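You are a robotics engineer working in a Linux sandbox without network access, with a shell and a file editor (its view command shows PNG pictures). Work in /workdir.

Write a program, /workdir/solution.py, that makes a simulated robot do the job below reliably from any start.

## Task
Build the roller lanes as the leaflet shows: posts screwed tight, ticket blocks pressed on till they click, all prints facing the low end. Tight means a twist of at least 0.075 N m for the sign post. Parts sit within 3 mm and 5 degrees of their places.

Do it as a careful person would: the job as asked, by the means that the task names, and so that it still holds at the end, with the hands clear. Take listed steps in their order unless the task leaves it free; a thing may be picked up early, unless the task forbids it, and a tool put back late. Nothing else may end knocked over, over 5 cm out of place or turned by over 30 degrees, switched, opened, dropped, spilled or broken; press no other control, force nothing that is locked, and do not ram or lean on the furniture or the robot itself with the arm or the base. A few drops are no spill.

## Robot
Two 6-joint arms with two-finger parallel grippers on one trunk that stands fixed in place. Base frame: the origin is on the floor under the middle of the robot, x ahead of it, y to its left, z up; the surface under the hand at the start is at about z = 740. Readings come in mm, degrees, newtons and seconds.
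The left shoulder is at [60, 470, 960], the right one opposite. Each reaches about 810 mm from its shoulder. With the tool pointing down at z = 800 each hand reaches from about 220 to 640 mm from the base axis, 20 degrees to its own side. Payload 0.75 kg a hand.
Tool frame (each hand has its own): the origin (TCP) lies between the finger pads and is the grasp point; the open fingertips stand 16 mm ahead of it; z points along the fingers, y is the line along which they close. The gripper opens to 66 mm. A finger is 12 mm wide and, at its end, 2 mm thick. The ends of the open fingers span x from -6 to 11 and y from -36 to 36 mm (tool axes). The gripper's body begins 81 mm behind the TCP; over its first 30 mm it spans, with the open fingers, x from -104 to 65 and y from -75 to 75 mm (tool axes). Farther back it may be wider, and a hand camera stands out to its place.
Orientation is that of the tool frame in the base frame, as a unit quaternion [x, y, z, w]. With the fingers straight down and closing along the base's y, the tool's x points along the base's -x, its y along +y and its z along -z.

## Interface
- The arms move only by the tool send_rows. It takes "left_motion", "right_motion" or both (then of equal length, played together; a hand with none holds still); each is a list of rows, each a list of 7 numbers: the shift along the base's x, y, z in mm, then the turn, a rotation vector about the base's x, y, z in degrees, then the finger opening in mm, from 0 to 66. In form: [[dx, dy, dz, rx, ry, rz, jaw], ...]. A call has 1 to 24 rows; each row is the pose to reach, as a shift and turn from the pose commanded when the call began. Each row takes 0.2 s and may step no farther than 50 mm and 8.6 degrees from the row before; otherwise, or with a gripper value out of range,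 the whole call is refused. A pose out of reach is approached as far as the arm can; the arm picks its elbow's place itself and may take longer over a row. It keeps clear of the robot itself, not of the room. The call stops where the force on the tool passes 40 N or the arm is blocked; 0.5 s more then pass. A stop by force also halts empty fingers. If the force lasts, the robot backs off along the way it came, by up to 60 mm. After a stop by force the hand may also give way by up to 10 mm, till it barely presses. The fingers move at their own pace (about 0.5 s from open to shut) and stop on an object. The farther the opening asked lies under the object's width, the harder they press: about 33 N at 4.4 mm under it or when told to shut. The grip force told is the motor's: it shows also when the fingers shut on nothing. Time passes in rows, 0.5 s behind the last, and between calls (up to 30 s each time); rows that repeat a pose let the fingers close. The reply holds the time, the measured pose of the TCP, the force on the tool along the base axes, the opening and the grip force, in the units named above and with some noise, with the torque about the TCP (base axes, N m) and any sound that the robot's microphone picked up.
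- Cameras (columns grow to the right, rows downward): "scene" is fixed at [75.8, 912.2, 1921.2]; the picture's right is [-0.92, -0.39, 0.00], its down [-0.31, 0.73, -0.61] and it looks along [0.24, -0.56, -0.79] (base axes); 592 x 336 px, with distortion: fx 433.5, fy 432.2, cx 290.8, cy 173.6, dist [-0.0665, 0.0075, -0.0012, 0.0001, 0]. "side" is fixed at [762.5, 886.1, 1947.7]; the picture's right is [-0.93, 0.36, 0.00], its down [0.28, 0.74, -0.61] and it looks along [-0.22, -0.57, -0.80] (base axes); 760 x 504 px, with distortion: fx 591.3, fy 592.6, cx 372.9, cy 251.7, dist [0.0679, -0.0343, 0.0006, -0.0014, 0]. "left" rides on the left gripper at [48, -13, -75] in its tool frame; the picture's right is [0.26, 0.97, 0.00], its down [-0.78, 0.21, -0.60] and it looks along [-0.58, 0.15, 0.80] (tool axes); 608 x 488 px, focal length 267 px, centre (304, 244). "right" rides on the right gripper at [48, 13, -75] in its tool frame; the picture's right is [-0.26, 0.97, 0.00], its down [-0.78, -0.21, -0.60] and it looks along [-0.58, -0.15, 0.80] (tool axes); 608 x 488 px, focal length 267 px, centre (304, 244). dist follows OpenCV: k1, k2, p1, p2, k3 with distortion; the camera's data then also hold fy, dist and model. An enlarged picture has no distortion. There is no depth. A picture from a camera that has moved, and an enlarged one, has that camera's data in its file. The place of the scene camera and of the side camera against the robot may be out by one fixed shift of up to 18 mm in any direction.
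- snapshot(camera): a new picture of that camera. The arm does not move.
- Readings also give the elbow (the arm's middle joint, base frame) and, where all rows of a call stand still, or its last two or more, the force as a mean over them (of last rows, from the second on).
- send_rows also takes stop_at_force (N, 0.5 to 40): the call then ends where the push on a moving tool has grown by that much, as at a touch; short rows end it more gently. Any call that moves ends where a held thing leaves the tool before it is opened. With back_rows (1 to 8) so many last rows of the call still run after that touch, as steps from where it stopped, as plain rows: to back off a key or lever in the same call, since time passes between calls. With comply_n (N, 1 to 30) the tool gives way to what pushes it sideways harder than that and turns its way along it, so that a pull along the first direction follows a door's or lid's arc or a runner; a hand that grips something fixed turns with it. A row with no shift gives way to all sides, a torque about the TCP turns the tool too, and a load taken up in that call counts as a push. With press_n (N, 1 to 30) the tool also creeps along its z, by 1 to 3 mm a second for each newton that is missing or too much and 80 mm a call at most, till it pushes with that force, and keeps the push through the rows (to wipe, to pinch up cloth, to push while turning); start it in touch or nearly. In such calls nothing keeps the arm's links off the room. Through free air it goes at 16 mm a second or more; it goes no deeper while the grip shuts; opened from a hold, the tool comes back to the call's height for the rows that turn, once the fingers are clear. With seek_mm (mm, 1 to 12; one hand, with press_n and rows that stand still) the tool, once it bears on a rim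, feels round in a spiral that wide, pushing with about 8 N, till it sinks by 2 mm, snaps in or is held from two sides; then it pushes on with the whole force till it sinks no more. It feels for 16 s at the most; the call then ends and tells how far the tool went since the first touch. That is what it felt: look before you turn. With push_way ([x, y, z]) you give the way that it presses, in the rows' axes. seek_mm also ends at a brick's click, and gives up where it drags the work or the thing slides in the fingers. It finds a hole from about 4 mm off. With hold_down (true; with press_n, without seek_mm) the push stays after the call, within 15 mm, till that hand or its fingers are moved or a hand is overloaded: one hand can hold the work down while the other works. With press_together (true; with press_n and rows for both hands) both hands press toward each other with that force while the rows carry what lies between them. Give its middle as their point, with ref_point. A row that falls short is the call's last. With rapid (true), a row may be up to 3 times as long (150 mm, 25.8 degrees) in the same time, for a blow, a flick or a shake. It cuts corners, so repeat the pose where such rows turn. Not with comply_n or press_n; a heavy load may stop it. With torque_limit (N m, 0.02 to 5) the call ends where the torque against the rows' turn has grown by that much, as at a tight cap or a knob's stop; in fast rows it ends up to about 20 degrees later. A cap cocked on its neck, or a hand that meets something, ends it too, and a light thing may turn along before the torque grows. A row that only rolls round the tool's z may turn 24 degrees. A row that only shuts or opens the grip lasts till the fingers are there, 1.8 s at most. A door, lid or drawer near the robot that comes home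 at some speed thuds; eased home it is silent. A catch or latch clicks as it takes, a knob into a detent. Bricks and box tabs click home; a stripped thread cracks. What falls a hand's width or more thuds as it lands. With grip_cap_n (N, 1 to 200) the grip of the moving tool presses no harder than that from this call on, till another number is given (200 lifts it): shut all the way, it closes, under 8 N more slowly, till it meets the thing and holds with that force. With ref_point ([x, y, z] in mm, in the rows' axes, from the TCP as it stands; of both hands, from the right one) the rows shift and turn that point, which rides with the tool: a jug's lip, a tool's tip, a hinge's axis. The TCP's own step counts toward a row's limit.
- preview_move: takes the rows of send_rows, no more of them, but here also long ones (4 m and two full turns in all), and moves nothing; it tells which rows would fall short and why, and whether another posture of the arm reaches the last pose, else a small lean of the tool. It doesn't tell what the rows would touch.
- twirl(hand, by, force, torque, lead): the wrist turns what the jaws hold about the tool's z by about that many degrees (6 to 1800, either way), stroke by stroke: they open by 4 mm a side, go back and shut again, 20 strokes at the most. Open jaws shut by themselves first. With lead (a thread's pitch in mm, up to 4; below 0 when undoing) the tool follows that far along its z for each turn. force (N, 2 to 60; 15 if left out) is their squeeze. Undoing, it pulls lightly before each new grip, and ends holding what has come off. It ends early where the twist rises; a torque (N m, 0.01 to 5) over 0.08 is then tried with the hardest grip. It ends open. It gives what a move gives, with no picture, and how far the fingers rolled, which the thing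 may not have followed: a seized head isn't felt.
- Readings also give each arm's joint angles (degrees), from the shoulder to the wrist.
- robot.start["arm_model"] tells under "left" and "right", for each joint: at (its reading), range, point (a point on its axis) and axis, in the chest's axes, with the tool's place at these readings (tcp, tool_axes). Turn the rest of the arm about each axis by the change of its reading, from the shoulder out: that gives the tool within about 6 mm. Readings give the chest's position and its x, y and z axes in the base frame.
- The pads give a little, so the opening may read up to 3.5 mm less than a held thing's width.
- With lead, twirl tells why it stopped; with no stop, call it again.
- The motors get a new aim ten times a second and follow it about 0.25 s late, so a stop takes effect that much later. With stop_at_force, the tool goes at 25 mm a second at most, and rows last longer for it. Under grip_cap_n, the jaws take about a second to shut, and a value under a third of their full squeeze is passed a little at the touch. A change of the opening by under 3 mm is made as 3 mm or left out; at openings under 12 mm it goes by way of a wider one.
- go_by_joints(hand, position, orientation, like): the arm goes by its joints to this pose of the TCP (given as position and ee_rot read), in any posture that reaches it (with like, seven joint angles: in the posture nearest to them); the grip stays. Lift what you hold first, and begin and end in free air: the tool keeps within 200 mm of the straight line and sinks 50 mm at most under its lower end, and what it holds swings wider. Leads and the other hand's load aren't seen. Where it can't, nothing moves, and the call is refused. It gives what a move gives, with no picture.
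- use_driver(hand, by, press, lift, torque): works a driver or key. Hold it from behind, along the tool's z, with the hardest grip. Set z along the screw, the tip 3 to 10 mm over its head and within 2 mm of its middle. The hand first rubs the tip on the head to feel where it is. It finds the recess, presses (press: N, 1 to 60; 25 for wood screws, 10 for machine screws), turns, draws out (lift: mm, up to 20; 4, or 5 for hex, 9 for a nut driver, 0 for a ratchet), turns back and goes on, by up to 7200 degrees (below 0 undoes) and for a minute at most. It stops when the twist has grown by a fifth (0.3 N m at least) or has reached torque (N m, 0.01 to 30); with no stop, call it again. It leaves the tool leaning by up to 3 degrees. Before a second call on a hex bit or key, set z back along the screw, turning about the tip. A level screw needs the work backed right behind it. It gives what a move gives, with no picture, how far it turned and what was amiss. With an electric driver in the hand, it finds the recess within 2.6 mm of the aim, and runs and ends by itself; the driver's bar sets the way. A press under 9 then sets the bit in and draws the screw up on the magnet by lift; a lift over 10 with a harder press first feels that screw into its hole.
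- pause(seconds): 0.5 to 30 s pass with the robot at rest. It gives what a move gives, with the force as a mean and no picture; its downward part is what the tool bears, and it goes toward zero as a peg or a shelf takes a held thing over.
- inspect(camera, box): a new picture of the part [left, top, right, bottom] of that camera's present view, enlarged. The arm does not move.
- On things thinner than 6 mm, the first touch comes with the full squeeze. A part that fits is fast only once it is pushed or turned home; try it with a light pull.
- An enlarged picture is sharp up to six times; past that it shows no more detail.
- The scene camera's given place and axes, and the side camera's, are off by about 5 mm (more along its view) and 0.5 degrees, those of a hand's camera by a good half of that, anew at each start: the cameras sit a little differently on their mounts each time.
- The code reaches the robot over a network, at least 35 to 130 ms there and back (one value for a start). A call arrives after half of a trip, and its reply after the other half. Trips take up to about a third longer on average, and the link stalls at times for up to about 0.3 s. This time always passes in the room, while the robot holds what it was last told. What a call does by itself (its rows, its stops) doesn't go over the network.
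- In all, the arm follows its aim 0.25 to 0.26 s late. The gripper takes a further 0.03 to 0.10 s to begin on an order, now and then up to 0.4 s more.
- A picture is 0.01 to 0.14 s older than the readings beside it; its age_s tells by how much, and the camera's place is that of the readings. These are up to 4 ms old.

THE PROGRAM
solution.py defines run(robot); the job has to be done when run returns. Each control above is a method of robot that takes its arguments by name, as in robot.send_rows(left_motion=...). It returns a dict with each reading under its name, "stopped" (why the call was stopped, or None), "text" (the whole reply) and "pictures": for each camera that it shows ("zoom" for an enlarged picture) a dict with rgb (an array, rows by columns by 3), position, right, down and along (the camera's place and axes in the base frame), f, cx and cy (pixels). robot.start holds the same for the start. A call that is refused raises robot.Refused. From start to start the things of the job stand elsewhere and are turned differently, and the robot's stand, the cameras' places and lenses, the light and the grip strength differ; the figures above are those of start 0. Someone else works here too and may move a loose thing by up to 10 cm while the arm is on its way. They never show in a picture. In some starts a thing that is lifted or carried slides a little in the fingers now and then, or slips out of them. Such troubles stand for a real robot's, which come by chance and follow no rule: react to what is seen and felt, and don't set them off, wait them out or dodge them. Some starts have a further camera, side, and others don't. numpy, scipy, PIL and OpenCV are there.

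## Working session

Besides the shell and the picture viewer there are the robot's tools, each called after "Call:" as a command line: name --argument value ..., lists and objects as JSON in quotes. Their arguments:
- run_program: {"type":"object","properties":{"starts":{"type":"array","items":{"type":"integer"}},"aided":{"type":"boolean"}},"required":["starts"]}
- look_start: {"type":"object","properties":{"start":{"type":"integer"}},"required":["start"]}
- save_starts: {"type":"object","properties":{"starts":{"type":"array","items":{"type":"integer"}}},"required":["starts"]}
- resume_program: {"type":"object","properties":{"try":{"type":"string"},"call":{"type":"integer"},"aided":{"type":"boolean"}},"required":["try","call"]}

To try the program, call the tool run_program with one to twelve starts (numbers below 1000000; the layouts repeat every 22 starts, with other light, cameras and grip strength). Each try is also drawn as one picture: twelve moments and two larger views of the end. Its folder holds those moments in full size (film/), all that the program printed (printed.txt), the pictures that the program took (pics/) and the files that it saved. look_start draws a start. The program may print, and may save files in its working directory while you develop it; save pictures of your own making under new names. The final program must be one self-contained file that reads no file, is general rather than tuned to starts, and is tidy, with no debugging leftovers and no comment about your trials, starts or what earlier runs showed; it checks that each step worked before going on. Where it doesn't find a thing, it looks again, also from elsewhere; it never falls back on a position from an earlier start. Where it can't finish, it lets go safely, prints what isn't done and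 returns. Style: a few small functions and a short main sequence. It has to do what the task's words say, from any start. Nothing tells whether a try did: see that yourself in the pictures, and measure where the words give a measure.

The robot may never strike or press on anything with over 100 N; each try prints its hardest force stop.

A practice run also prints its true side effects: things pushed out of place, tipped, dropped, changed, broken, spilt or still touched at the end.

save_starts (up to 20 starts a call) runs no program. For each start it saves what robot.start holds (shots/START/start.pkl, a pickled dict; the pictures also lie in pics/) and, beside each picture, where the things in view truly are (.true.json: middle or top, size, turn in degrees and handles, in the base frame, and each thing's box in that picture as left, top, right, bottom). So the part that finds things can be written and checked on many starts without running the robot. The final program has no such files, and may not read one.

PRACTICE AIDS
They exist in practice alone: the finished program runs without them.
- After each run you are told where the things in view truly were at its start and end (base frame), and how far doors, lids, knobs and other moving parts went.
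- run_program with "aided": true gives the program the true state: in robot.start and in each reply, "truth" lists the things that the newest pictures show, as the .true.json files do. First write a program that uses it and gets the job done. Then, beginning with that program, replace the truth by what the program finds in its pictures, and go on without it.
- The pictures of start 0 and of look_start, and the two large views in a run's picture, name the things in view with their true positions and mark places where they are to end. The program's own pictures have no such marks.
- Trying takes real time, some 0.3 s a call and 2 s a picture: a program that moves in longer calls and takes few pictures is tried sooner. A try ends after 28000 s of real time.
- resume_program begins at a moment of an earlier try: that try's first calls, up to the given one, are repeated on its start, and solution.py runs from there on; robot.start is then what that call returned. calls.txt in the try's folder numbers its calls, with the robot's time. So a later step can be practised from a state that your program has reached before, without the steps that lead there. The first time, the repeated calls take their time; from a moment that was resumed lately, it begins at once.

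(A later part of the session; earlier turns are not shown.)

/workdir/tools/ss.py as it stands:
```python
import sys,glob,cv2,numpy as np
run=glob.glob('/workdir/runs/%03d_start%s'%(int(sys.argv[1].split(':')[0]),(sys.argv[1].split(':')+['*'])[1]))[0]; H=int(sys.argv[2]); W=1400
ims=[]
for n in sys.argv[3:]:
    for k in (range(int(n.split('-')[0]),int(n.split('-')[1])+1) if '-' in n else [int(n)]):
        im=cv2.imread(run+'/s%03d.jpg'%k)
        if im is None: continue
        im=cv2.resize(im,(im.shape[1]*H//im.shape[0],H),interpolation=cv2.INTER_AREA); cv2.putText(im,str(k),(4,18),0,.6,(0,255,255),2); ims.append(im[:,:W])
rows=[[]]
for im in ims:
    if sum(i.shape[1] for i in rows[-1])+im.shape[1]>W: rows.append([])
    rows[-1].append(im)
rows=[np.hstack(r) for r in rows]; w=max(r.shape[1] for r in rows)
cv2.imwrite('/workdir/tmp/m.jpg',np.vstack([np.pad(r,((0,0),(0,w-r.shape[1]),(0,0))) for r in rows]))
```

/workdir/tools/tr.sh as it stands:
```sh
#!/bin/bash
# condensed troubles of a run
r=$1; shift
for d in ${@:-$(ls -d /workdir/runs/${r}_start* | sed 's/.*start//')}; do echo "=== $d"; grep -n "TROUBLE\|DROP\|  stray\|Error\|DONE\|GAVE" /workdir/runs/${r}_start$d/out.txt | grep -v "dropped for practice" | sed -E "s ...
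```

Call:
run_program --starts '[57,58,60,62,71,78,63,84]' --aided true

```text
start 57: the program ran to its end; ended at 1501 s after 919 calls; force stops 0; side effects: none; picture: runs/037_start57/film.png
truly, at the start (base frame, mm): lane deck middle [423.0, -63.0, 756.0], turned -98.0 degrees; side rail middle [430.0, -260.0, 778.0], turned -94.0 degrees; side rail middle [427.0, -310.0, 778.0], turned -94.0 degrees; side rail middle [424.0, -360.0, 778.0], turned -94.0 degrees; roller middle [331.0, 391.0, 754.0], turned 119.0 degrees; roller middle [421.0, 185.0, 757.0], turned 93.0 degrees; roller middle [539.0, 151.0, 751.0], turned -102.0 degrees; roller middle [498.0, 302.0, 757.0], turned -90.0 degrees; roller middle [364.0, 142.0, 757.0], turned -88.0 degrees; roller middle [477.0, 436.0, 751.0], turned 6.0 degrees; roller middle [616.0, 132.0, 751.0], turned 54.0 degrees; roller middle [465.0, 134.0, 757.0], turned -92.0 degrees; front stop middle [334.0, -439.0, 774.0], turned -94.0 degrees; front stop middle [384.0, -442.0, 774.0], turned -94.0 degrees; header sign middle [680.0, -157.0, 765.0], turned -121.0 degrees; sign post middle [460.0, -422.0, 815.0], turned -94.0 degrees
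truly, at the end (base frame, mm): lane deck middle [421.0, -65.0, 756.0], turned -98.0 degrees; side rail middle [407.0, -160.0, 783.0], turned -98.0 degrees; side rail middle [421.0, -65.0, 783.0], turned -98.0 degrees; side rail middle [435.0, 31.0, 783.0], turned -98.0 degrees; roller middle [368.0, -9.0, 780.0], turned -99.0 degrees; roller middle [417.0, -16.0, 785.0], turned -98.0 degrees; roller middle [498.0, -125.0, 795.0], turned -98.0 degrees; roller middle [450.0, -119.0, 790.0], turned -98.0 degrees; roller middle [464.0, -23.0, 790.0], turned 82.0 degrees; roller middle [402.0, -111.0, 785.0], turned 82.0 degrees; roller middle [354.0, -105.0, 780.0], turned -99.0 degrees; roller middle [512.0, -29.0, 795.0], turned -98.0 degrees; front stop middle [321.0, -97.0, 797.0], turned -98.0 degrees; front stop middle [335.0, -3.0, 797.0], turned -99.0 degrees; header sign middle [544.0, -83.0, 886.0], turned -98.0 degrees; sign post middle [539.0, -130.0, 821.0], turned -157.0 degrees
DONE 0

start 58: the program ran to its end; ended at 1897 s after 1079 calls; force stops 0; side effects: none; picture: runs/037_start58/film.png
truly, at the start (base frame, mm): lane deck middle [466.0, 0.0, 756.0], turned -96.0 degrees; side rail middle [392.0, -221.0, 778.0], turned -63.0 degrees; side rail middle [415.0, -266.0, 778.0], turned -63.0 degrees; side rail middle [438.0, -310.0, 778.0], turned -63.0 degrees; roller middle [328.0, 395.0, 757.0], turned -94.0 degrees; roller middle [399.0, 337.0, 757.0], turned -89.0 degrees; roller middle [277.0, 187.0, 751.0], turned -120.0 degrees; roller middle [536.0, 284.0, 756.0], turned 22.0 degrees; roller middle [642.0, 371.0, 751.0], turned 9.0 degrees; roller middle [401.0, 213.0, 757.0], turned -89.0 degrees; roller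 middle [453.0, 213.0, 757.0], turned -89.0 degrees; roller middle [505.0, 214.0, 757.0], turned -89.0 degrees; front stop middle [401.0, -425.0, 774.0], turned -63.0 degrees; front stop middle [445.0, -402.0, 774.0], turned -63.0 degrees; header sign middle [685.0, -115.0, 765.0], turned -110.0 degrees; sign post middle [501.0, -346.0, 815.0], turned -63.0 degrees
truly, at the end (base frame, mm): lane deck middle [470.0, -2.0, 756.0], turned -98.0 degrees; side rail middle [457.0, -97.0, 783.0], turned -98.0 degrees; side rail middle [483.0, 93.0, 783.0], turned -98.0 degrees; side rail middle [470.0, -2.0, 783.0], turned -98.0 degrees; roller middle [405.0, -41.0, 780.0], turned 82.0 degrees; roller middle [451.0, -48.0, 785.0], turned 82.0 degrees; roller middle [548.0, -60.0, 795.0], turned -98.0 degrees; roller middle [417.0, 54.0, 780.0], turned -98.0 degrees; roller middle [465.0, 47.0, 785.0], turned -98.0 degrees; roller middle [500.0, -55.0, 790.0], turned 82.0 degrees; roller middle [560.0, 34.0, 795.0], turned -97.0 degrees; roller middle [513.0, 41.0, 790.0], turned -98.0 degrees; front stop middle [371.0, -35.0, 797.0], turned 82.0 degrees; front stop middle [384.0, 60.0, 797.0], turned -98.0 degrees; header sign middle [593.0, -18.0, 886.0], turned -98.0 degrees; sign post middle [588.0, -67.0, 821.0], turned 22.0 degrees
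DONE 1

start 60: the program ran to its end; ended at 3096 s after 1811 calls; force stops 0; side effects: none; picture: runs/037_start60/film.png
truly, at the start (base frame, mm): lane deck middle [530.0, -18.0, 756.0], turned -83.0 degrees; side rail middle [437.0, -191.0, 778.0], turned -92.0 degrees; side rail middle [435.0, -241.0, 778.0], turned -92.0 degrees; side rail middle [434.0, -291.0, 778.0], turned -92.0 degrees; roller middle [322.0, 393.0, 751.0], turned 89.0 degrees; roller middle [324.0, 204.0, 751.0], turned 175.0 degrees; roller middle [711.0, 307.0, 751.0], turned 150.0 degrees; roller middle [548.0, 352.0, 757.0], turned -90.0 degrees; roller middle [319.0, 59.0, 751.0], turned 99.0 degrees; roller middle [342.0, 266.0, 754.0], turned 25.0 degrees; roller middle [496.0, 228.0, 757.0], turned -90.0 degrees; roller middle [681.0, 163.0, 751.0], turned -166.0 degrees; front stop middle [346.0, -373.0, 774.0], turned -92.0 degrees; front stop middle [396.0, -374.0, 774.0], turned -92.0 degrees; header sign middle [717.0, -335.0, 765.0], turned 145.0 degrees; sign post middle [472.0, -352.0, 815.0], turned -92.0 degrees
truly, at the end (base frame, mm): lane deck middle [446.0, 22.0, 756.0], turned -86.0 degrees; side rail middle [438.0, 118.0, 783.0], turned -86.0 degrees; side rail middle [446.0, 22.0, 783.0], turned -85.0 degrees; side rail middle [453.0, -73.0, 783.0], turned -85.0 degrees; roller middle [438.0, -25.0, 785.0], turned -86.0 degrees; roller middle [526.0, 78.0, 795.0], turned 95.0 degrees; roller middle [383.0, 67.0, 780.0], turned 95.0 degrees; roller middle [486.0, -22.0, 790.0], turned -86.0 degrees; roller middle [431.0, 68.0, 785.0], turned -85.0 degrees; roller middle [478.0, 72.0, 790.0], turned 95.0 degrees; roller middle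 [533.0, -20.0, 795.0], turned -86.0 degrees; roller middle [390.0, -29.0, 780.0], turned -86.0 degrees; front stop middle [348.0, 64.0, 797.0], turned 95.0 degrees; front stop middle [357.0, -34.0, 797.0], turned 94.0 degrees; header sign middle [570.0, 31.0, 886.0], turned -85.0 degrees; sign post middle [568.0, 80.0, 821.0], turned -140.0 degrees
DONE 3

start 62: the program ran to its end; ended at 2213 s after 1276 calls; force stops 0; side effects: none; picture: runs/037_start62/film.png
truly, at the start (base frame, mm): lane deck middle [515.0, 10.0, 756.0], turned 102.0 degrees; side rail middle [474.0, -183.0, 778.0], turned -89.0 degrees; side rail middle [475.0, -233.0, 778.0], turned -89.0 degrees; side rail middle [477.0, -283.0, 778.0], turned -89.0 degrees; roller middle [392.0, 352.0, 757.0], turned -90.0 degrees; roller middle [387.0, 462.0, 751.0], turned 165.0 degrees; roller middle [526.0, 353.0, 757.0], turned 91.0 degrees; roller middle [469.0, 210.0, 757.0], turned 99.0 degrees; roller middle [318.0, 35.0, 751.0], turned -87.0 degrees; roller middle [317.0, 207.0, 751.0], turned -48.0 degrees; roller middle [311.0, 330.0, 751.0], turned -112.0 degrees; roller middle [619.0, 226.0, 751.0], turned 63.0 degrees; front stop middle [394.0, -370.0, 774.0], turned -89.0 degrees; front stop middle [444.0, -369.0, 774.0], turned -89.0 degrees; header sign middle [723.0, -318.0, 765.0], turned 33.0 degrees; sign post middle [518.0, -342.0, 815.0], turned -89.0 degrees
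truly, at the end (base frame, mm): lane deck middle [410.0, -3.0, 756.0], turned 90.0 degrees; side rail middle [410.0, 93.0, 783.0], turned 90.0 degrees; side rail middle [409.0, -99.0, 783.0], turned 90.0 degrees; side rail middle [409.0, -3.0, 783.0], turned 90.0 degrees; roller middle [374.0, 47.0, 790.0], turned 89.0 degrees; roller middle [421.0, -50.0, 785.0], turned -90.0 degrees; roller middle [469.0, -51.0, 780.0], turned 89.0 degrees; roller middle [469.0, 46.0, 780.0], turned 90.0 degrees; roller middle [373.0, -51.0, 790.0], turned 89.0 degrees; roller middle [421.0, 47.0, 785.0], turned 90.0 degrees; roller middle [326.0, 47.0, 795.0], turned 89.0 degrees; roller middle [324.0, -50.0, 795.0], turned 90.0 degrees; front stop middle [503.0, -50.0, 797.0], turned 90.0 degrees; front stop middle [503.0, 46.0, 797.0], turned -90.0 degrees; header sign middle [286.0, -1.0, 886.0], turned 90.0 degrees; sign post middle [283.0, -50.0, 821.0], turned 74.0 degrees
DONE 2

start 71: the program ran to its end; ended at 2515 s after 1379 calls; force stops 0; side effects: none; picture: runs/037_start71/film.png
truly, at the start (base frame, mm): lane deck middle [503.0, 1.0, 756.0], turned 89.0 degrees; side rail middle [578.0, -180.0, 778.0], turned -106.0 degrees; side rail middle [564.0, -228.0, 778.0], turned -106.0 degrees; side rail middle [550.0, -276.0, 778.0], turned -106.0 degrees; roller middle [316.0, 353.0, 751.0], turned -113.0 degrees; roller middle [372.0, 495.0, 751.0], turned 23.0 degrees; roller middle [561.0, 459.0, 751.0], turned -51.0 degrees; roller middle [539.0, 335.0, 757.0], turned -90.0 degrees; roller middle [382.0, 211.0, 757.0], turned -90.0 degrees; roller middle [318.0, -95.0, 751.0], turned 111.0 degrees; roller middle [486.0, 211.0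, 757.0], turned -90.0 degrees; roller middle [538.0, 211.0, 757.0], turned -90.0 degrees; front stop middle [444.0, -334.0, 774.0], turned -106.0 degrees; front stop middle [492.0, -348.0, 774.0], turned -106.0 degrees; header sign middle [538.0, -495.0, 765.0], turned -173.0 degrees; sign post middle [571.0, -345.0, 815.0], turned -106.0 degrees
truly, at the end (base frame, mm): lane deck middle [418.0, -6.0, 756.0], turned 89.0 degrees; side rail middle [420.0, 93.0, 784.0], turned 89.0 degrees; side rail middle [416.0, -103.0, 784.0], turned 89.0 degrees; side rail middle [418.0, -8.0, 784.0], turned 89.0 degrees; roller middle [333.0, -54.0, 795.0], turned -91.0 degrees; roller middle [382.0, -55.0, 790.0], turned 89.0 degrees; roller middle [382.0, 46.0, 782.0], turned 89.0 degrees; roller middle [334.0, 41.0, 792.0], turned 89.0 degrees; roller middle [429.0, -56.0, 785.0], turned 89.0 degrees; roller middle [477.0, -56.0, 780.0], turned 89.0 degrees; roller middle [479.0, 40.0, 781.0], turned -91.0 degrees; roller middle [431.0, 41.0, 786.0], turned -91.0 degrees; front stop middle [444.0, -334.0, 774.0], turned -106.0 degrees; front stop middle [492.0, -348.0, 774.0], turned -106.0 degrees; header sign middle [485.0, -585.0, 765.0], turned 90.0 degrees; sign post middle [291.0, -52.0, 821.0], turned 44.0 degrees
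Not done: set orange block, set stop, set stop, set header
GAVE UP

start 78: the program ran to its end; ended at 2125 s after 1304 calls; force stops 0; side effects: none; picture: runs/037_start78/film.png
truly, at the start (base frame, mm): lane deck middle [579.0, 37.0, 756.0], turned -81.0 degrees; side rail middle [539.0, -160.0, 778.0], turned -93.0 degrees; side rail middle [536.0, -210.0, 778.0], turned -93.0 degrees; side rail middle [534.0, -260.0, 778.0], turned -93.0 degrees; roller middle [519.0, 287.0, 757.0], turned -99.0 degrees; roller middle [501.0, 470.0, 756.0], turned -103.0 degrees; roller middle [546.0, 402.0, 757.0], turned -90.0 degrees; roller middle [648.0, 512.0, 751.0], turned -36.0 degrees; roller middle [372.0, 363.0, 751.0], turned 134.0 degrees; roller middle [445.0, 222.0, 757.0], turned 21.0 degrees; roller middle [733.0, 235.0, 751.0], turned -93.0 degrees; roller middle [598.0, 278.0, 757.0], turned -90.0 degrees; front stop middle [444.0, -341.0, 774.0], turned -93.0 degrees; front stop middle [494.0, -343.0, 774.0], turned -93.0 degrees; header sign middle [759.0, -295.0, 765.0], turned 88.0 degrees; sign post middle [570.0, -322.0, 815.0], turned -93.0 degrees
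truly, at the end (base frame, mm): lane deck middle [479.0, 68.0, 756.0], turned -83.0 degrees; side rail middle [467.0, 163.0, 783.0], turned -83.0 degrees; side rail middle [478.0, 68.0, 783.0], turned -83.0 degrees; side rail middle [491.0, -28.0, 783.0], turned -83.0 degrees; roller middle [569.0, 30.0, 795.0], turned -83.0 degrees; roller middle [521.0, 24.0, 790.0], turned -83.0 degrees; roller middle [426.0, 12.0, 780.0], turned -83.0 degrees; roller middle [413.0, 108.0, 780.0], turned -83.0 degrees; roller middle [460.0, 113.0, 785.0], turned -83.0 degrees; roller middle [509.0, 120.0, 790.0], turned 97.0 degrees; roller middle [556.0, 127.0, 795.0], turned 97.0 degrees; roller middle [472.0, 18.0, 785.0], turned -83.0 degrees; front stop middle [379.0, 104.0, 797.0], turned 97.0 degrees; front stop middle [392.0, 8.0, 797.0], turned -83.0 degrees; header sign middle [602.0, 82.0, 886.0], turned -82.0 degrees; sign post middle [598.0, 131.0, 821.0], turned -38.0 degrees
DONE 2

start 63: the program ran to its end; ended at 1964 s after 1113 calls; force stops 0; side effects: none; picture: runs/037_start63/film.png
truly, at the start (base frame, mm): lane deck middle [489.0, -122.0, 756.0], turned -86.0 degrees; side rail middle [484.0, -292.0, 778.0], turned -88.0 degrees; side rail middle [486.0, -342.0, 778.0], turned -88.0 degrees; side rail middle [488.0, -392.0, 778.0], turned -88.0 degrees; roller middle [338.0, 300.0, 751.0], turned 91.0 degrees; roller middle [667.0, 213.0, 751.0], turned 176.0 degrees; roller middle [484.0, 319.0, 756.0], turned -116.0 degrees; roller middle [311.0, 268.0, 751.0], turned -98.0 degrees; roller middle [452.0, 12.0, 751.0], turned -155.0 degrees; roller middle [305.0, 113.0, 751.0], turned -57.0 degrees; roller middle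 [679.0, 141.0, 751.0], turned 153.0 degrees; roller middle [575.0, 314.0, 756.0], turned 36.0 degrees; front stop middle [406.0, -480.0, 774.0], turned -88.0 degrees; front stop middle [456.0, -478.0, 774.0], turned -88.0 degrees; header sign middle [569.0, -617.0, 765.0], turned 157.0 degrees; sign post middle [530.0, -450.0, 815.0], turned -88.0 degrees
truly, at the end (base frame, mm): lane deck middle [457.0, -130.0, 756.0], turned -88.0 degrees; side rail middle [453.0, -34.0, 783.0], turned -88.0 degrees; side rail middle [456.0, -130.0, 783.0], turned -89.0 degrees; side rail middle [460.0, -226.0, 783.0], turned -88.0 degrees; roller middle [494.0, -176.0, 790.0], turned 92.0 degrees; roller middle [443.0, -83.0, 785.0], turned 92.0 degrees; roller middle [446.0, -177.0, 785.0], turned 92.0 degrees; roller middle [539.0, -79.0, 795.0], turned 92.0 degrees; roller middle [399.0, -181.0, 780.0], turned 92.0 degrees; roller middle [542.0, -175.0, 795.0], turned 92.0 degrees; roller middle [395.0, -83.0, 780.0], turned -88.0 degrees; roller middle [491.0, -81.0, 790.0], turned -88.0 degrees; front stop middle [361.0, -83.0, 797.0], turned 92.0 degrees; front stop middle [364.0, -180.0, 797.0], turned -88.0 degrees; header sign middle [581.0, -126.0, 886.0], turned -88.0 degrees; sign post middle [581.0, -78.0, 821.0], turned 7.0 degrees
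DONE 1

start 84: the program ran to its end; ended at 1833 s after 1097 calls; force stops 0; side effects: none; picture: runs/037_start84/film.png
truly, at the start (base frame, mm): lane deck middle [515.0, 10.0, 756.0], turned 102.0 degrees; side rail middle [474.0, -183.0, 778.0], turned -89.0 degrees; side rail middle [475.0, -233.0, 778.0], turned -89.0 degrees; side rail middle [477.0, -283.0, 778.0], turned -89.0 degrees; roller middle [392.0, 352.0, 757.0], turned -90.0 degrees; roller middle [387.0, 462.0, 751.0], turned 165.0 degrees; roller middle [526.0, 353.0, 757.0], turned 91.0 degrees; roller middle [469.0, 210.0, 757.0], turned 99.0 degrees; roller middle [318.0, 35.0, 751.0], turned -87.0 degrees; roller middle [317.0, 207.0, 751.0], turned -48.0 degrees; roller middle [311.0, 330.0, 751.0], turned -112.0 degrees; roller middle [619.0, 226.0, 751.0], turned 63.0 degrees; front stop middle [394.0, -370.0, 774.0], turned -89.0 degrees; front stop middle [444.0, -369.0, 774.0], turned -89.0 degrees; header sign middle [723.0, -318.0, 765.0], turned 33.0 degrees; sign post middle [518.0, -342.0, 815.0], turned -89.0 degrees
truly, at the end (base frame, mm): lane deck middle [414.0, -5.0, 756.0], turned 89.0 degrees; side rail middle [415.0, 91.0, 784.0], turned 89.0 degrees; side rail middle [412.0, -101.0, 783.0], turned 89.0 degrees; side rail middle [413.0, -5.0, 783.0], turned 89.0 degrees; roller middle [330.0, 43.0, 795.0], turned 89.0 degrees; roller middle [376.0, -53.0, 790.0], turned -91.0 degrees; roller middle [473.0, -54.0, 780.0], turned 89.0 degrees; roller middle [427.0, 42.0, 785.0], turned -91.0 degrees; roller middle [475.0, 41.0, 780.0], turned -91.0 degrees; roller middle [378.0, 44.0, 790.0], turned -91.0 degrees; roller middle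 [425.0, -54.0, 785.0], turned 89.0 degrees; roller middle [329.0, -53.0, 795.0], turned -91.0 degrees; front stop middle [507.0, -54.0, 797.0], turned 89.0 degrees; front stop middle [508.0, 44.0, 796.0], turned -91.0 degrees; header sign middle [290.0, -2.0, 886.0], turned 89.0 degrees; sign post middle [287.0, -51.0, 821.0], turned -71.0 degrees
DONE 2
```

```bash
cd /workdir && tools/tr.sh 037
```

```text
=== 57
533:DONE troubles 0
=== 58
470:TROUBLE the orange block is not where it was [build install pick sight_part ]
636:DONE troubles 1
=== 60
710:TROUBLE the stop doesn't go in [build install ]
839:TROUBLE the stop is not where it was [build install ready hand_over sight_part ]
1003:TROUBLE the header doesn't go in [build install ]
1055:DONE troubles 3
=== 62
334:TROUBLE the roller is not where it was [build install pick sight_part ]
664:TROUBLE the stop doesn't go in [build install ]
759:DONE troubles 2
=== 63
557:TROUBLE the stop doesn't sit well [build install insert check_seat ]
573:  stray stop 0.86 [ 365.12 -183.83  797.54] [0.23 0.86 0.11 0.55 0.56]
634:DONE troubles 1
=== 71
339:TROUBLE the deck is not where it was [build install insert sight_fixture ]
362:  stray yellow block 0.79 [662.55 176.28 749.73] [0.15 0.79 0.44 03]
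373:TROUBLE the left arm was stopped: stopped in row 4 (left hand): the held thing left the tool [build make_room move_aside pick line follow send heed ]
389:  stray header 0.75 [ 536.61 -498.43  767.48] [-01  0.75  0.74]
492:TROUBLE the roller is not where it was [build install pick sight_part ]
509:  stray header 0.90 [ 481.47 -589.75  765.92] [03 0.82 0.9  0.72]
564:TROUBLE the yellow block lay badly [build install ]
638:TROUBLE the orange block lay badly [build install ]
668:TROUBLE the orange block lay badly [build install ]
698:TROUBLE the orange block lay badly [build install ]
728:TROUBLE the orange block lay badly [build install ]
732:GAVE UP
=== 78
87:TROUBLE the orange block can't be made out in the hand [build make_room move_aside pick sight_held ]
384:TROUBLE the left arm was stopped: stopped in row 4 (left hand): the held thing left the tool [build install pick line follow send heed ]
399:  stray header 0.76 [ 541.49 -528.67  7683] [01 0.76]
741:DONE troubles 2
=== 84
139:TROUBLE no free way for the right hand [build screw check_seat sight_fixture wider_view go travel ]
250:TROUBLE the roller can't be made out in the hand [build install insert sight_held ]
643:DONE troubles 2
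```

```bash
cd /workdir && sed -n '325,392p' runs/037_start71/out.txt | cut -c1-210
```

```text
  AUDIT deck [4.24 4.72 0.   0.   0.   0.47] [('roller', [-50.0, -12.0, 24.0], 0.0, 4), ('roller', [-50.0, -60.0, 19.0], 0.0, 4), ('roller', [47.0, -60.0, 19.0], 180.0, 4), ('roller', [47.0, -12.0, 24.0], 180.0
== call 632 clock 1119.3 real 963 roller
plan roller [570.97 455.84 750.93] 0.5 left [0 0] [  2.5   0.    9.5   0.  180.    0. ]
  part roller 0.91 95 [-0.46  0.83  0.08 -0.14  0.02 -0.32] [0.15 0.08 0.52 1.47 0.57 0.16]
    [s067]
  at grip [1.96 0.37 1.58]
  at grip again [2.02 0.67 3.35]
  shut F [-11.6   0.6   2.2] M [0.03, -0.26, -0.03] w 20.4 32.7  
  lifted F [12.5  0.2 -4.5] M [-0.02, 0.14, 0.0] w 20.4 32.7  
insert left 0.3
  held roller 0.95 295 [-0.25 -0.13  4.53  0.09  0.68  0.03] [0.02 0.08 0.08 0.75 0.09 0.04]
    [s068]
  fixture deck 1 0.39 238 [ 0.81 -0.46  1.45 -0.5  -0.17 -0.12] [0.08 0.06 0.11 0.07 0.08 0.04]
    [s069]
TROUBLE the deck is not where it was [('build', 2086), ('install', 1802), ('insert', 1635), ('sight_fixture', 1472)]
    [s070]
    [s071]
  CENSUS 16 ['roller 615,332,751 (deck 347,-183,-10) yaw -166 tilt 51 off 67']
  held roller 0.87 94 [ 0.02 -0.2   0.    0.06  0.03  0.09] [0.06 0.17 0.25 0.77 0.29 0.15]
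    [s072]
  over [-0.31 -0.    0.2 ] [ 0.22 -0.01 -0.02]
    stage 2.5 [0.85 0.16 0.68] [1.4 0.  3.3]
    stage -3.0 [-0.01  0.16 -3.06] [-0.8 -0.7  9.2]
  lowered [-0.01  0.16 -0.06] F [-0.8 -0.7  9.2] M [0.07, 0.4, 0.07] w 20.4 33.2  
  locate deck [0.8  0.53]
  locate mat [0.69 0.66 0.59]
  locate holder [1.13]
  locate yellow block [0.85 0.67]
  locate orange block [1.19]
  locate header [0.92]
  locate roller [1.03 1.05 1.04 1.04]
    tint 0.45 0.00
    tint 0.79 0.91
  hunt yellow block 4.76 [654.53 162.22 770.38]
    tint 0.44 0.94
  hunt yellow block 0.35 [693.36 146.65 770.46]
    tint 0.33 0.00
  stray yellow block 0.79 [662.55 176.28 749.73] [0.15 0.79 0.44 0.03]
    [s073]
  CENSUS 16 []
== call 721 clock 1308.5 real 1134 stock
plan yellow block [662.55 176.28 749.73] 4.7 left [0 8] [ 9.01 10.82 16.   85.99 31.3  31.3 ]
  part yellow block 0.89 101 [ 1.67 -0.87 -1.42 -0.95  0.05 -0.5 ] [0.21 0.14 0.53 0.57 0.95 0.29]
    [s074]
  at grip [-0.1   0.21 -0.2 ]
  shut F [-10.4   3.9   4.3] M [-0.04, -0.08, 0.06] w 31.6 33.0  
  lifted F [14.9 -4.8 -5.4] M [-0.06, -0.14, 0.11] w 31.6 33.4  
    <732> stopped in row 4 (left hand): the held thing left the tool; the commanded pose is now the measured one
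TROUBLE the left arm was stopped: stopped in row 4 (left hand): the held thing left the tool; the commanded pose is now the measured one [('build', 2079), ('make_room', 2012), ('move_aside', 1740), ('pick', 158
    [s075]
    [s076]
  CENSUS 16 []
  locate deck [0.89 0.5 ]
  locate mat [0.69 0.48 0.64]
  locate holder [1.09]
  locate yellow block [1.19]
  locate orange block [1.13]
  locate header [0.88]
  locate roller [1.08 1.02 1.05 0.95]
    tint 0.29 0.00
    tint 0.75 0.91
  hunt header 3.21 [ 536.9  -475.77  772.23]
    tint 0.74 0.91
  hunt header -0.00 [698.11 123.83 836.5 ]
  stray header 0.75 [ 536.61 -498.43  767.48] [-0.01  0.75  0.74]
    [s077]
  CENSUS 16 []
== call 792 clock 1458.7 real 1282 stock
```

```bash
cd /workdir && sed -n '540,672p' runs/037_start71/out.txt | grep -v "locate\|stage\|\[s[0-9]*\]$" | cut -c1-200
```

```text
  marks [ 2.  0. -2.  0.]
plan yellow block [666.17 165.27 748.18] 7.6 left [0 0] [  12.84   14.03   16.    -37.89  104.09 -104.09]
  part yellow block 0.57 45 [-0.73 -1.32  0.51 -0.69 -0.11  0.06] [0.89 0.21 0.52 0.97 0.4  0.4 ]
  at grip [1.51 1.24 0.49]
  at grip again [0.61 1.11 0.55]
  shut F [-6.3  3.   3.2] M [0.14, 0.21, -0.11] w 30.8 32.7  
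  lifted F [ 9.5 -3.5 -6.4] M [-0.09, -0.21, 0.01] w 30.8 32.9  
hand over inf 3.6646600031910035 [ 400.     15.    985.     28.86 -163.66   51.6 ] [   0.     -1.37   26.4  -122.05 -122.05  -10.68]
  held yellow block 0.89 110 [-1.04  0.58  0.38  0.33  0.33 -0.18] [0.05 0.15 0.14 0.33 0.12 0.15]
  part yellow block 0.88 59 [-1.51  1.11  2.43  0.35 -0.3   0.26] [0.5  0.37 0.32 0.61 0.95 0.57]
  at grip [-0.63  0.23 -0.57]
  shut F [-4.8 -6.   0.9] M [-0.32, -0.14, -0.03] w 58.8 32.9  
  has it F [-4.8 -6.   0.9] M [-0.32, -0.14, -0.03] w 58.8 32.9  
insert right 0.2
  held yellow block 0.75 89 [ 0.01 -0.06  1.18  0.26 -0.16  0.36] [0.23 0.51 0.34 0.54 0.24 0.38]
  over [0.35 0.17 0.37] [-0.01 -0.1  -0.44]
  lowered [ 0.38 -0.57  0.43] F [-1.2 -0.4  9.6] M [-0.3, 0.14, -0.09] w 58.8 33.3  
TROUBLE the yellow block lay badly [('build', 2086), ('install', 1799)]
  CENSUS 16 []
  CENSUS 16 []
== call 1088 clock 1999.2 real 1806 stock
spot 3.399525241864827 1.399525241864827 [423.67 -10.14 761.     0.     0.    88.6 ] [423.67 -10.14 761.     0.     0.    88.6 ]
  CENSUS 16 []
== call 1090 clock 2001.2 real 1808 deck
  part yellow block 0.80 224 [ 1.28 -1.82 -2.17 -0.65  0.24  0.32] [0.07 0.17 0.18 0.13 0.16 0.17]
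  marks [ 2.  0. -2.  0.]
plan yellow block [ 380.1  -268.54  753.74] 3.3 right [0 0] [-14.09   0.    30.66 177.27  -0.    31.26]
  part yellow block 1.00 114 [ 0.13  2.14  1.21  2.63 -0.24  0.19] [0.27 0.07 0.56 0.28 1.31 0.21]
  at grip [ 0.87 -0.04 -0.16]
  shut F [2.9 0.7 6.1] M [-0.16, 0.22, 0.1] w 17.1 33.0  
  lifted F [ 2.6  1.3 -5.1] M [0.12, -0.23, -0.06] w 17.1 32.9  
insert right 1.4
  held yellow block 0.70 237 [ 0.73  0.24 -2.78 -1.21  1.77  0.1 ] [0.07 0.05 0.1  0.08 0.36 0.12]
  fixture deck 1 0.58 242 [ 0.55  0.85  3.23  0.25 -0.71 -0.75] [0.14 0.13 0.18 0.08 0.15 0.08]
  over [0.07 0.42 0.79] [ 0.06 -0.23  0.08]
  lowered [-0.52 -2.9  -1.94] F [-8.3 -6.1 10.7] M [0.45, -0.13, -0.06] w 16.8 33.4  
  fixture deck 1 0.63 460 [-1.04  0.47  2.28  0.3  -0.66  0.57] [0.11 0.1  0.15 0.07 0.13 0.06]
  seat yellow block 0.70 89 [ 1.07 -0.17  1.13  2.01  1.95  2.1 ] [0.68 0.11 0.85 0.29 1.49 0.27]
  AUDIT deck [4.47 4.45 0.   0.   0.   0.59] []
== call 1120 clock 2048.0 real 1857 yellow block
  fixture deck 1 0.62 299 [ 1.02 -0.05  2.75  0.27 -0.33  0.18] [0.1  0.07 0.21 0.1  0.16 0.05]
  over [-0.45  0.02  1.04] [ 0.08 -0.02  0.02]
  lowered [-0.03 -1.2   0.64] F [0.8 0.3 6. ] M [-0.21, 0.16, -0.01] w 0.0 25.9  
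    <1132> heard: snap
  press 9 [ 0.41 -0.87  2.26] F [-2.3 -2.5 17.8] M [0.02, -0.14, -0.05] w 0.0 25.4  heard: snap
  AUDIT deck [3.47 4.49 0.   0.   0.   0.41] []
== call 1137 clock 2072.7 real 1880 yellow block
  part orange block 0.83 228 [ 2.98  4.49 -4.02  1.82 -0.65 -0.57] [0.1  0.2  0.19 0.14 0.21 0.22]
  marks [ 2.  0. -2.  0.]
plan orange block [659.62 378.1  744.88] 4.2 left [0 0] [ -17.45   15.27   16.    -10.68  122.05 -122.05]
  part orange block 0.94 88 [-1.32 -4.8   2.21 -0.49 -0.12  1.29] [0.35 0.16 0.54 0.88 0.43 0.33]
  at grip [-0.54  0.03  0.77]
  shut F [-4.   0.4  3. ] M [0.06, 0.23, -0.03] w 31.1 33.4  
  lifted F [ 7.7 -1.4 -4.5] M [0.06, -0.08, -0.03] w 31.1 33.2  
hand over inf 1.0948346206323283 [ 330.     15.    985.     -0.   -139.76   63.01] [ 20.5   0.   32.    0.  180.    0. ]
  held orange block 0.96 89 [-1.1   0.21 -1.24  0.71  1.13  0.33] [0.16 0.15 0.33 0.5  0.25 0.19]
  part orange block 0.99 70 [-1.21  1.09  0.41 -0.36 -0.69  0.93] [0.21 0.36 0.62 0.39 1.07 0.62]
  at grip [-0.92 -0.44 -1.  ]
  shut F [-7.9 -9.5  0.5] M [0.1, -0.05, -0.07] w 16.8 33.4  
  has it F [-7.9 -9.5  0.5] M [0.1, -0.05, -0.07] w 16.8 33.4  
insert right 0.2
  held orange block 0.76 78 [ 0.32  0.05 -0.27 -0.16  0.2  -0.12] [0.06 0.15 0.22 0.22 0.56 0.23]
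  over [ 0.06 -0.13 -0.13] [0.01 0.06 0.04]
  lowered [ 0.15 -0.31  0.41] F [ 1.  -0.3  9.5] M [-0.24, 0.51, -0.02] w 16.8 33.1  
TROUBLE the orange block lay badly [('build', 2086), ('install', 1799)]
  CENSUS 16 []
  CENSUS 16 []
== call 1211 clock 2225.8 real 2019 stock
spot 3.65591519990375 1.6559151999037498 [423.61  -9.5  761.     0.     0.    88.64] [423.61  -9.5  761.     0.     0.    88.64]
  CENSUS 16 []
== call 1213 clock 2227.6 real 2021 deck
  part orange block 0.70 270 [ 0.33  1.76 -1.51  0.19 -0.9  -0.67] [0.07 0.2  0.24 0.13 0.16 0.15]
  marks [ 2.  0. -2.  0.]
plan orange block [ 380.01 -228.84  754.3 ] 0.4 right [0 0] [  -2.5    0.    27.  -180.     0.     0. ]
  part orange block 0.89 144 [ 0.62 -0.54  1.34  1.16  0.66  0.47] [0.16 0.07 0.54 0.26 0.43 0.21]
  at grip [0.95 0.01 0.41]
  shut F [-3.  -3.9  3.3] M [0.17, -0.25, 0.02] w 17.4 33.2  
  lifted F [ 2.9  2.5 -4.3] M [-0.16, 0.14, 0.01] w 17.4 32.9  
insert right 0.2
  held orange block 0.71 81 [-0.22 -0.08 -0.58  0.25  1.07  0.41] [0.13 0.1  0.21 0.26 0.33 0.22]
  over [ 0.34  0.44 -0.07] [0.19 0.03 0.08]
  lowered [-0.06 -1.06 -0.3 ] F [-0.7 -1.9 11. ] M [-0.29, 0.15, -0.06] w 17.4 32.9  
TROUBLE the orange block lay badly [('build', 2086), ('install', 1799)]
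  CENSUS 16 []
```

```bash
cd /workdir && grep -n "AUDIT\|CENSUS 16 \[.[a-z]" runs/037_start71/out.txt | sed -E "s/\('(roller|side rail|sign post)', //g; s/\.0//g" | cut -c1-330; sed -n '1,22p' runs/037_start71/out.txt | cut -c1-260
```

```text
85:  AUDIT deck [2.22 5.38 0.   0.   0.   0.54] []
103:  AUDIT deck [32 4.74 0.   0.   0.   0.52] []
125:  AUDIT deck [1.11 51 0.   0.   0.   0.5 ] [[-48, 125, 63], -46, 0)]
142:  AUDIT deck [2.15 4.97 0.   0.   0.   0.4 ] [[-48, 126, 60], -46, 0)]
173:  AUDIT deck [3.25 5.33 0.   0.   0.   0.41] [[95, 1, 23], 0, 0)]
195:  AUDIT deck [2.59 5.69 0.   0.   0.   0.48] [[95, 1, 23], 0, 0), [0, -1, 23], 0, 0)]
216:  AUDIT deck [3.21 6.11 0.   0.   0.   0.55] [[95, 1, 23], 0, 0), [-97, 0, 23], 0, 0), [0, -1, 23], 0, 0)]
239:  AUDIT deck [2.93 5.5  0.   0.   0.   0.61] [[47, -60, 19], 180, 15)]
263:  AUDIT deck [2.49 4.93 0.   0.   0.   0.38] [[-48, -60, 19], 0, 4), [47, -60, 19], 180, 13)]
286:  AUDIT deck [3.31 55 0.   0.   0.   0.5 ] [[-48, -60, 19], 0, 4), [47, -60, 19], 180, 12), [47, -12, 24], 180, 4)]
325:  AUDIT deck [4.24 4.72 0.   0.   0.   0.47] [[-50, -12, 24], 0, 4), [-50, -60, 19], 0, 4), [47, -60, 19], 180, 4), [47, -12, 24], 180, 4)]
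342:  CENSUS 16 ['roller 615,332,751 (deck 347,-183,-10) yaw -166 tilt 51 off 67']
430:  AUDIT deck [4.16 5.1  0.   0.   0.   0.89] [[52, 37, 21], 0, 17), [-50, -12, 24], 0, 4), [-50, -60, 19], 0, 4), [48, -60, 20], 180, 4), [48, -12, 25], 180, 4)]
453:  AUDIT deck [4.3  5.37 0.   0.   0.   0.54] [[-50, 36, 29], 0, 154), [52, 37, 21], 0, 18), [-50, -12, 24], 0, 4), [-49, -60, 19], 0, 4), [48, -60, 20], 180, 4), [48, -12, 25], 180, 4)]
487:  AUDIT deck [4.71 4.77 0.   0.   0.   0.71] [[-50, 35, 29], 0, 146), [51, 37, 21], 0, 17), [46, 85, 32], 0, 37), [-50, -12, 24], 0, 4), [-49, -60, 19], 0, 4), [48, -60, 20], 180, 4), [48, -12, 25], 180, 4)]
495:  CENSUS 16 ['roller 389,398,751 (deck 407,45,-10) yaw -178 tilt 56 off 79']
537:  AUDIT deck [4.57 55 0.   0.   0.   0.63] [[-50, 84, 34], 180, 34), [-51, 35, 29], 0, 146), [51, 37, 21], 0, 17), [46, 85, 31], 0, 37), [-50, -12, 24], 0, 4), [-49, -60, 19], 0, 4), [48, -60, 20], 180, 4), [48, -12, 25], 180, 4)]
602:  AUDIT deck [4.47 4.45 0.   0.   0.   0.59] []
612:  AUDIT deck [3.47 4.49 0.   0.   0.   0.41] []
  flip 4459 3954 [0.86 0.95 0.96 0.95 0.94 0.96 0.95 0.97 0.96 0.95 0.93 0.92 0.92 0.96 0.94 0.84 0.93 0.84 0.94 0.96]
  calibrated [1.12 1.86 1.29 1.64 2.02 1.41 1.13 2.01 1.01 1.69 2.74 3.05 1.78 2.78 1.83 2.28 3.28 1.12 4.48 2.21]
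  flip 4457 3967 [0.85 0.95 0.96 0.95 0.94 0.97 0.94 0.97 0.96 0.95 0.92 0.93 0.92 0.96 0.94 0.84 0.93 0.84 0.94 0.96]
  calibrated [1.15 1.86 1.3  1.71 2.04 1.44 1.13 2.   1.01 1.71 2.79 3.04 1.91 2.8  1.88 2.33 3.25 1.11 4.5  2.24]
  locate deck [1.14]
  locate mat [1.18]
  locate holder [1.]
  locate yellow block [1.26]
  locate orange block [1.24]
  locate header [1.01]
  locate roller [1.02 1.01 1.08 1.08 1.05 1.02 0.98 0.99]
  CENSUS 16 []
== call 75 clock 127.4 real 209 stock
spot inf 3.6901902960450816 [508.35  -3.03 761.     0.     0.    88.12] [420.35  -3.03 761.     0.     0.    90.  ]
plan roller [321.58 -97.67 751.3 ] 0.4 right [0 0] [ -2.5   0.    9.5 180.    0.    0. ]
  part roller 0.86 93 [ 2.68 -0.86  1.24 -0.16  0.16  0.64] [0.14 0.09 0.49 1.48 0.75 0.18]
    [s001]
  at grip [ 0.12  0.52 -0.81]
  shut F [ 0.2 -0.2  3.9] M [-0.13, 0.14, -0.04] w 20.4 33.1  
  lifted F [ 0.  -0.7 -5.5] M [0.23, -0.09, 0.01] w 20.4 33.0  
insert right 0.2
  held roller 0.86 92 [-0.15  0.04 -0.13 -0.01  0.28 -0.19] [0.06 0.16 0.23 0.77 0.3  0.14]
```

View /workdir/runs/037_start71/film.png

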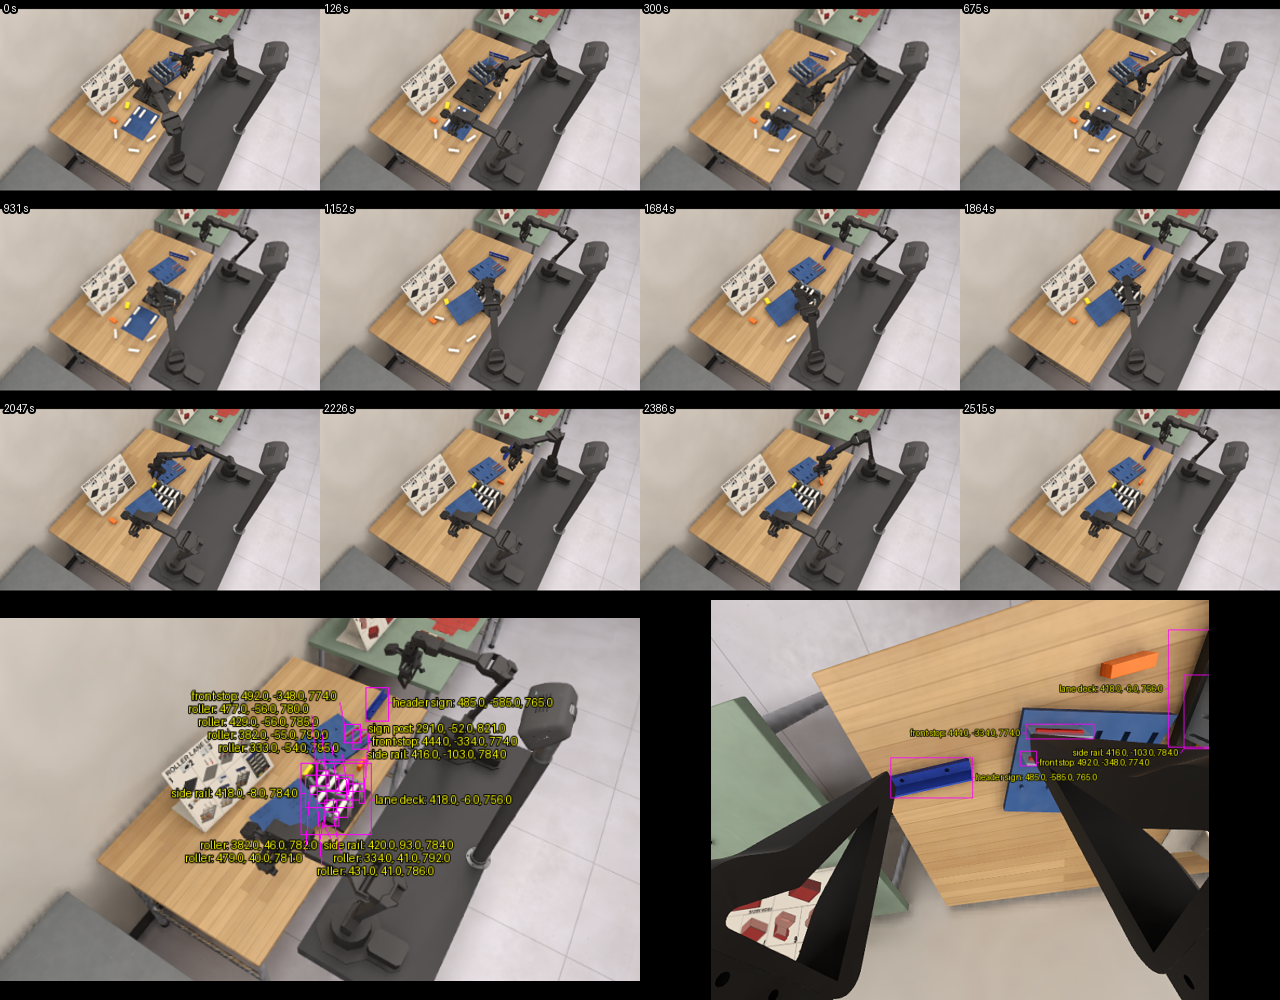

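```bash
cd /workdir && sed -n '287,324p' runs/037_start71/out.txt | cut -c1-200; cd tools && python3 ss.py 37:71 330 60-67
```

```text
== call 584 clock 1046.5 real 887 roller
plan roller [390.07 208.8  757.46] 1.2 left [0 0] [  0.9    0.     9.78 177.27  -0.   -31.26]
  part roller 0.93 89 [ 0.75  0.37  0.08  0.07  0.07 -0.06] [0.35 0.09 0.5  1.46 0.37 0.16]
    [s057]
  at grip [ 0.15 -0.1   0.56]
  shut F [-2.7  0.6  2.7] M [-0.19, -0.16, -0.05] w 22.7 32.6  
  lifted F [ 4.6 -3.  -8.3] M [-0.23, -0.08, -0.14] w 22.7 32.8  
insert left 0.8
  held roller 0.68 260 [-6.08 -0.16  3.64  0.48 16.04  0.58] [0.05 0.11 0.07 0.58 0.06 0.22]
    [s058]
  fixture deck 1 0.81 362 [-0.54 -0.33  1.93 -0.02  0.04 -0.12] [0.06 0.07 0.1  0.06 0.07 0.03]
    [s059]
insert left 1.2
  held roller 0.75 282 [-0.   -0.09  0.04  0.54 -0.02  0.52] [0.03 0.1  0.08 0.5  0.06 0.37]
    [s060]
  fixture deck 1 0.75 384 [ 0.21  0.16  1.13 -0.12  0.04 -0.03] [0.08 0.05 0.08 0.06 0.06 0.04]
    [s061]
  over [ 0.35  0.1  -0.36] [-0.2   0.09 -0.04]
    stage 19.9 [ 0.56 -0.14 -1.11] [ 2.5 -2.2  1.6]
    stage 12.2 [ 2.07  0.65 -0.98] [0.2 0.8 3.2]
    stage 4.6 [ 1.18  1.09 -5.12] [-2.4  3.1  6.7]
  lowered [ 1.18  1.09 -9.74] F [-2.4  3.1  6.7] M [0.59, 0.24, -0.23] w 20.4 33.0  
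    [s062]
insert left 1.2
  held roller 0.73 277 [ 0.02 -0.11 -0.02  0.39 -0.02  0.36] [0.03 0.1  0.08 0.51 0.06 0.38]
    [s063]
  fixture deck 1 0.78 394 [-0.32  0.49  0.4  -0.14  0.18  0.19] [0.09 0.06 0.1  0.06 0.06 0.04]
    [s064]
  over [-0.1  -0.09 -0.7 ] [ 0.11 -0.09  0.17]
    stage 19.9 [ 0.79 -0.12 -0.56] [ 3.1 -1.4  3. ]
    stage 12.2 [ 0.8  -1.16  1.64] [-3.4  4.1  2.7]
    stage 4.6 [ 0.97 -1.21  1.29] [-3.1  3.7  3.6]
    stage -3.0 [ 0.21  0.06 -4.39] [-3.6  4.7  6.4]
  lowered [ 0.21  0.06 -1.39] F [-3.6  4.7  6.4] M [0.35, 0.17, -0.13] w 20.4 33.4  
  fixture deck 1 0.79 528 [-0.27 -0.    0.61 -0.14  0.24 -0.01] [0.06 0.05 0.08 0.05 0.05 0.03]
    [s065]
  seat roller 0.95 60 [ 0.5   0.33  1.04  0.05  1.39 -0.32] [0.57 0.11 0.56 1.97 0.43 0.19]
    [s066]
```

View /workdir/tmp/m.jpg

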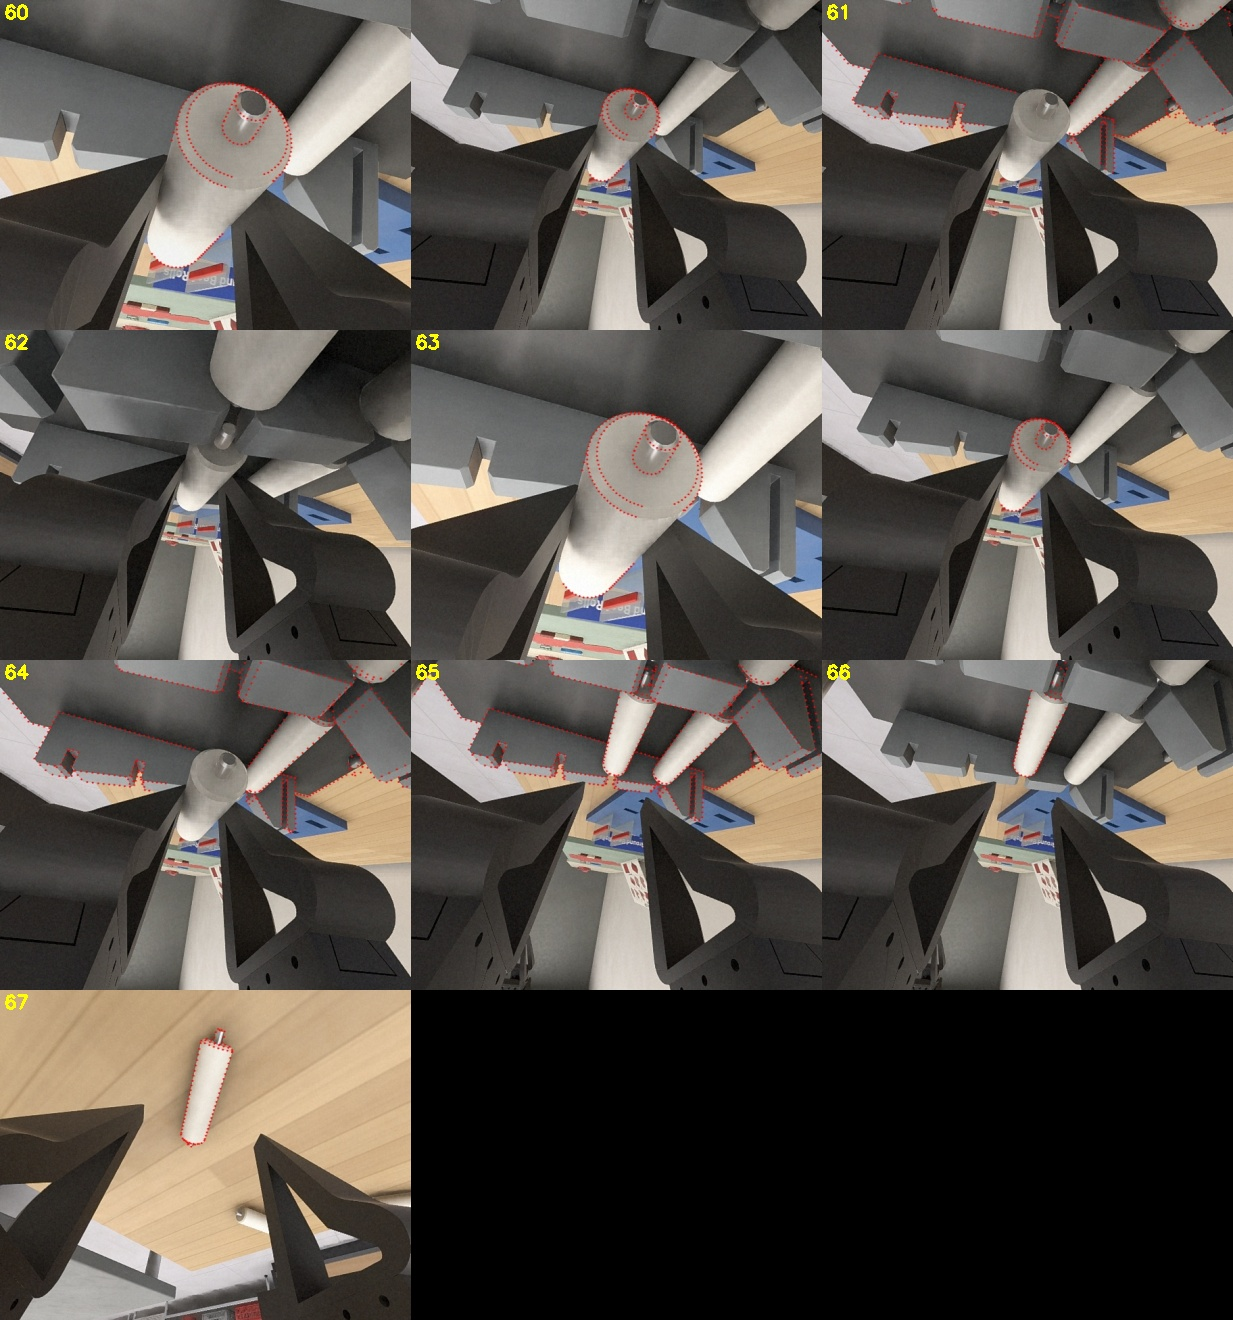

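```bash
cd /workdir/tools && python3 ss.py 37:71 480 57 59 69 70; ls ../runs/037_start71/film; grep -h -B3 "shut F.* w 2[1-4]\.[0-9]" ../runs/03[3-7]_start*/out.txt | grep "shut\|part" | cut -c1-120 | head -20
```

```text
00_0s.png
01_126s.png
02_300s.png
03_675s.png
04_931s.png
05_1152s.png
06_1684s.png
07_1864s.png
08_2047s.png
09_2226s.png
10_2386s.png
11_2515s.png
  part roller 0.82 79 [ 1.77 -0.28  1.71 -0.02  0.25 -0.24] [0.44 0.1  0.46 1.47 0.35 0.16]
  shut F [-5.   1.1  3.9] M [-0.06, 0.22, -0.14] w 22.7 30.8  
  part roller 0.93 89 [ 0.75  0.37  0.08  0.07  0.07 -0.06] [0.35 0.09 0.5  1.46 0.37 0.16]
  shut F [-2.7  0.6  2.7] M [-0.19, -0.16, -0.05] w 22.7 32.6  
```

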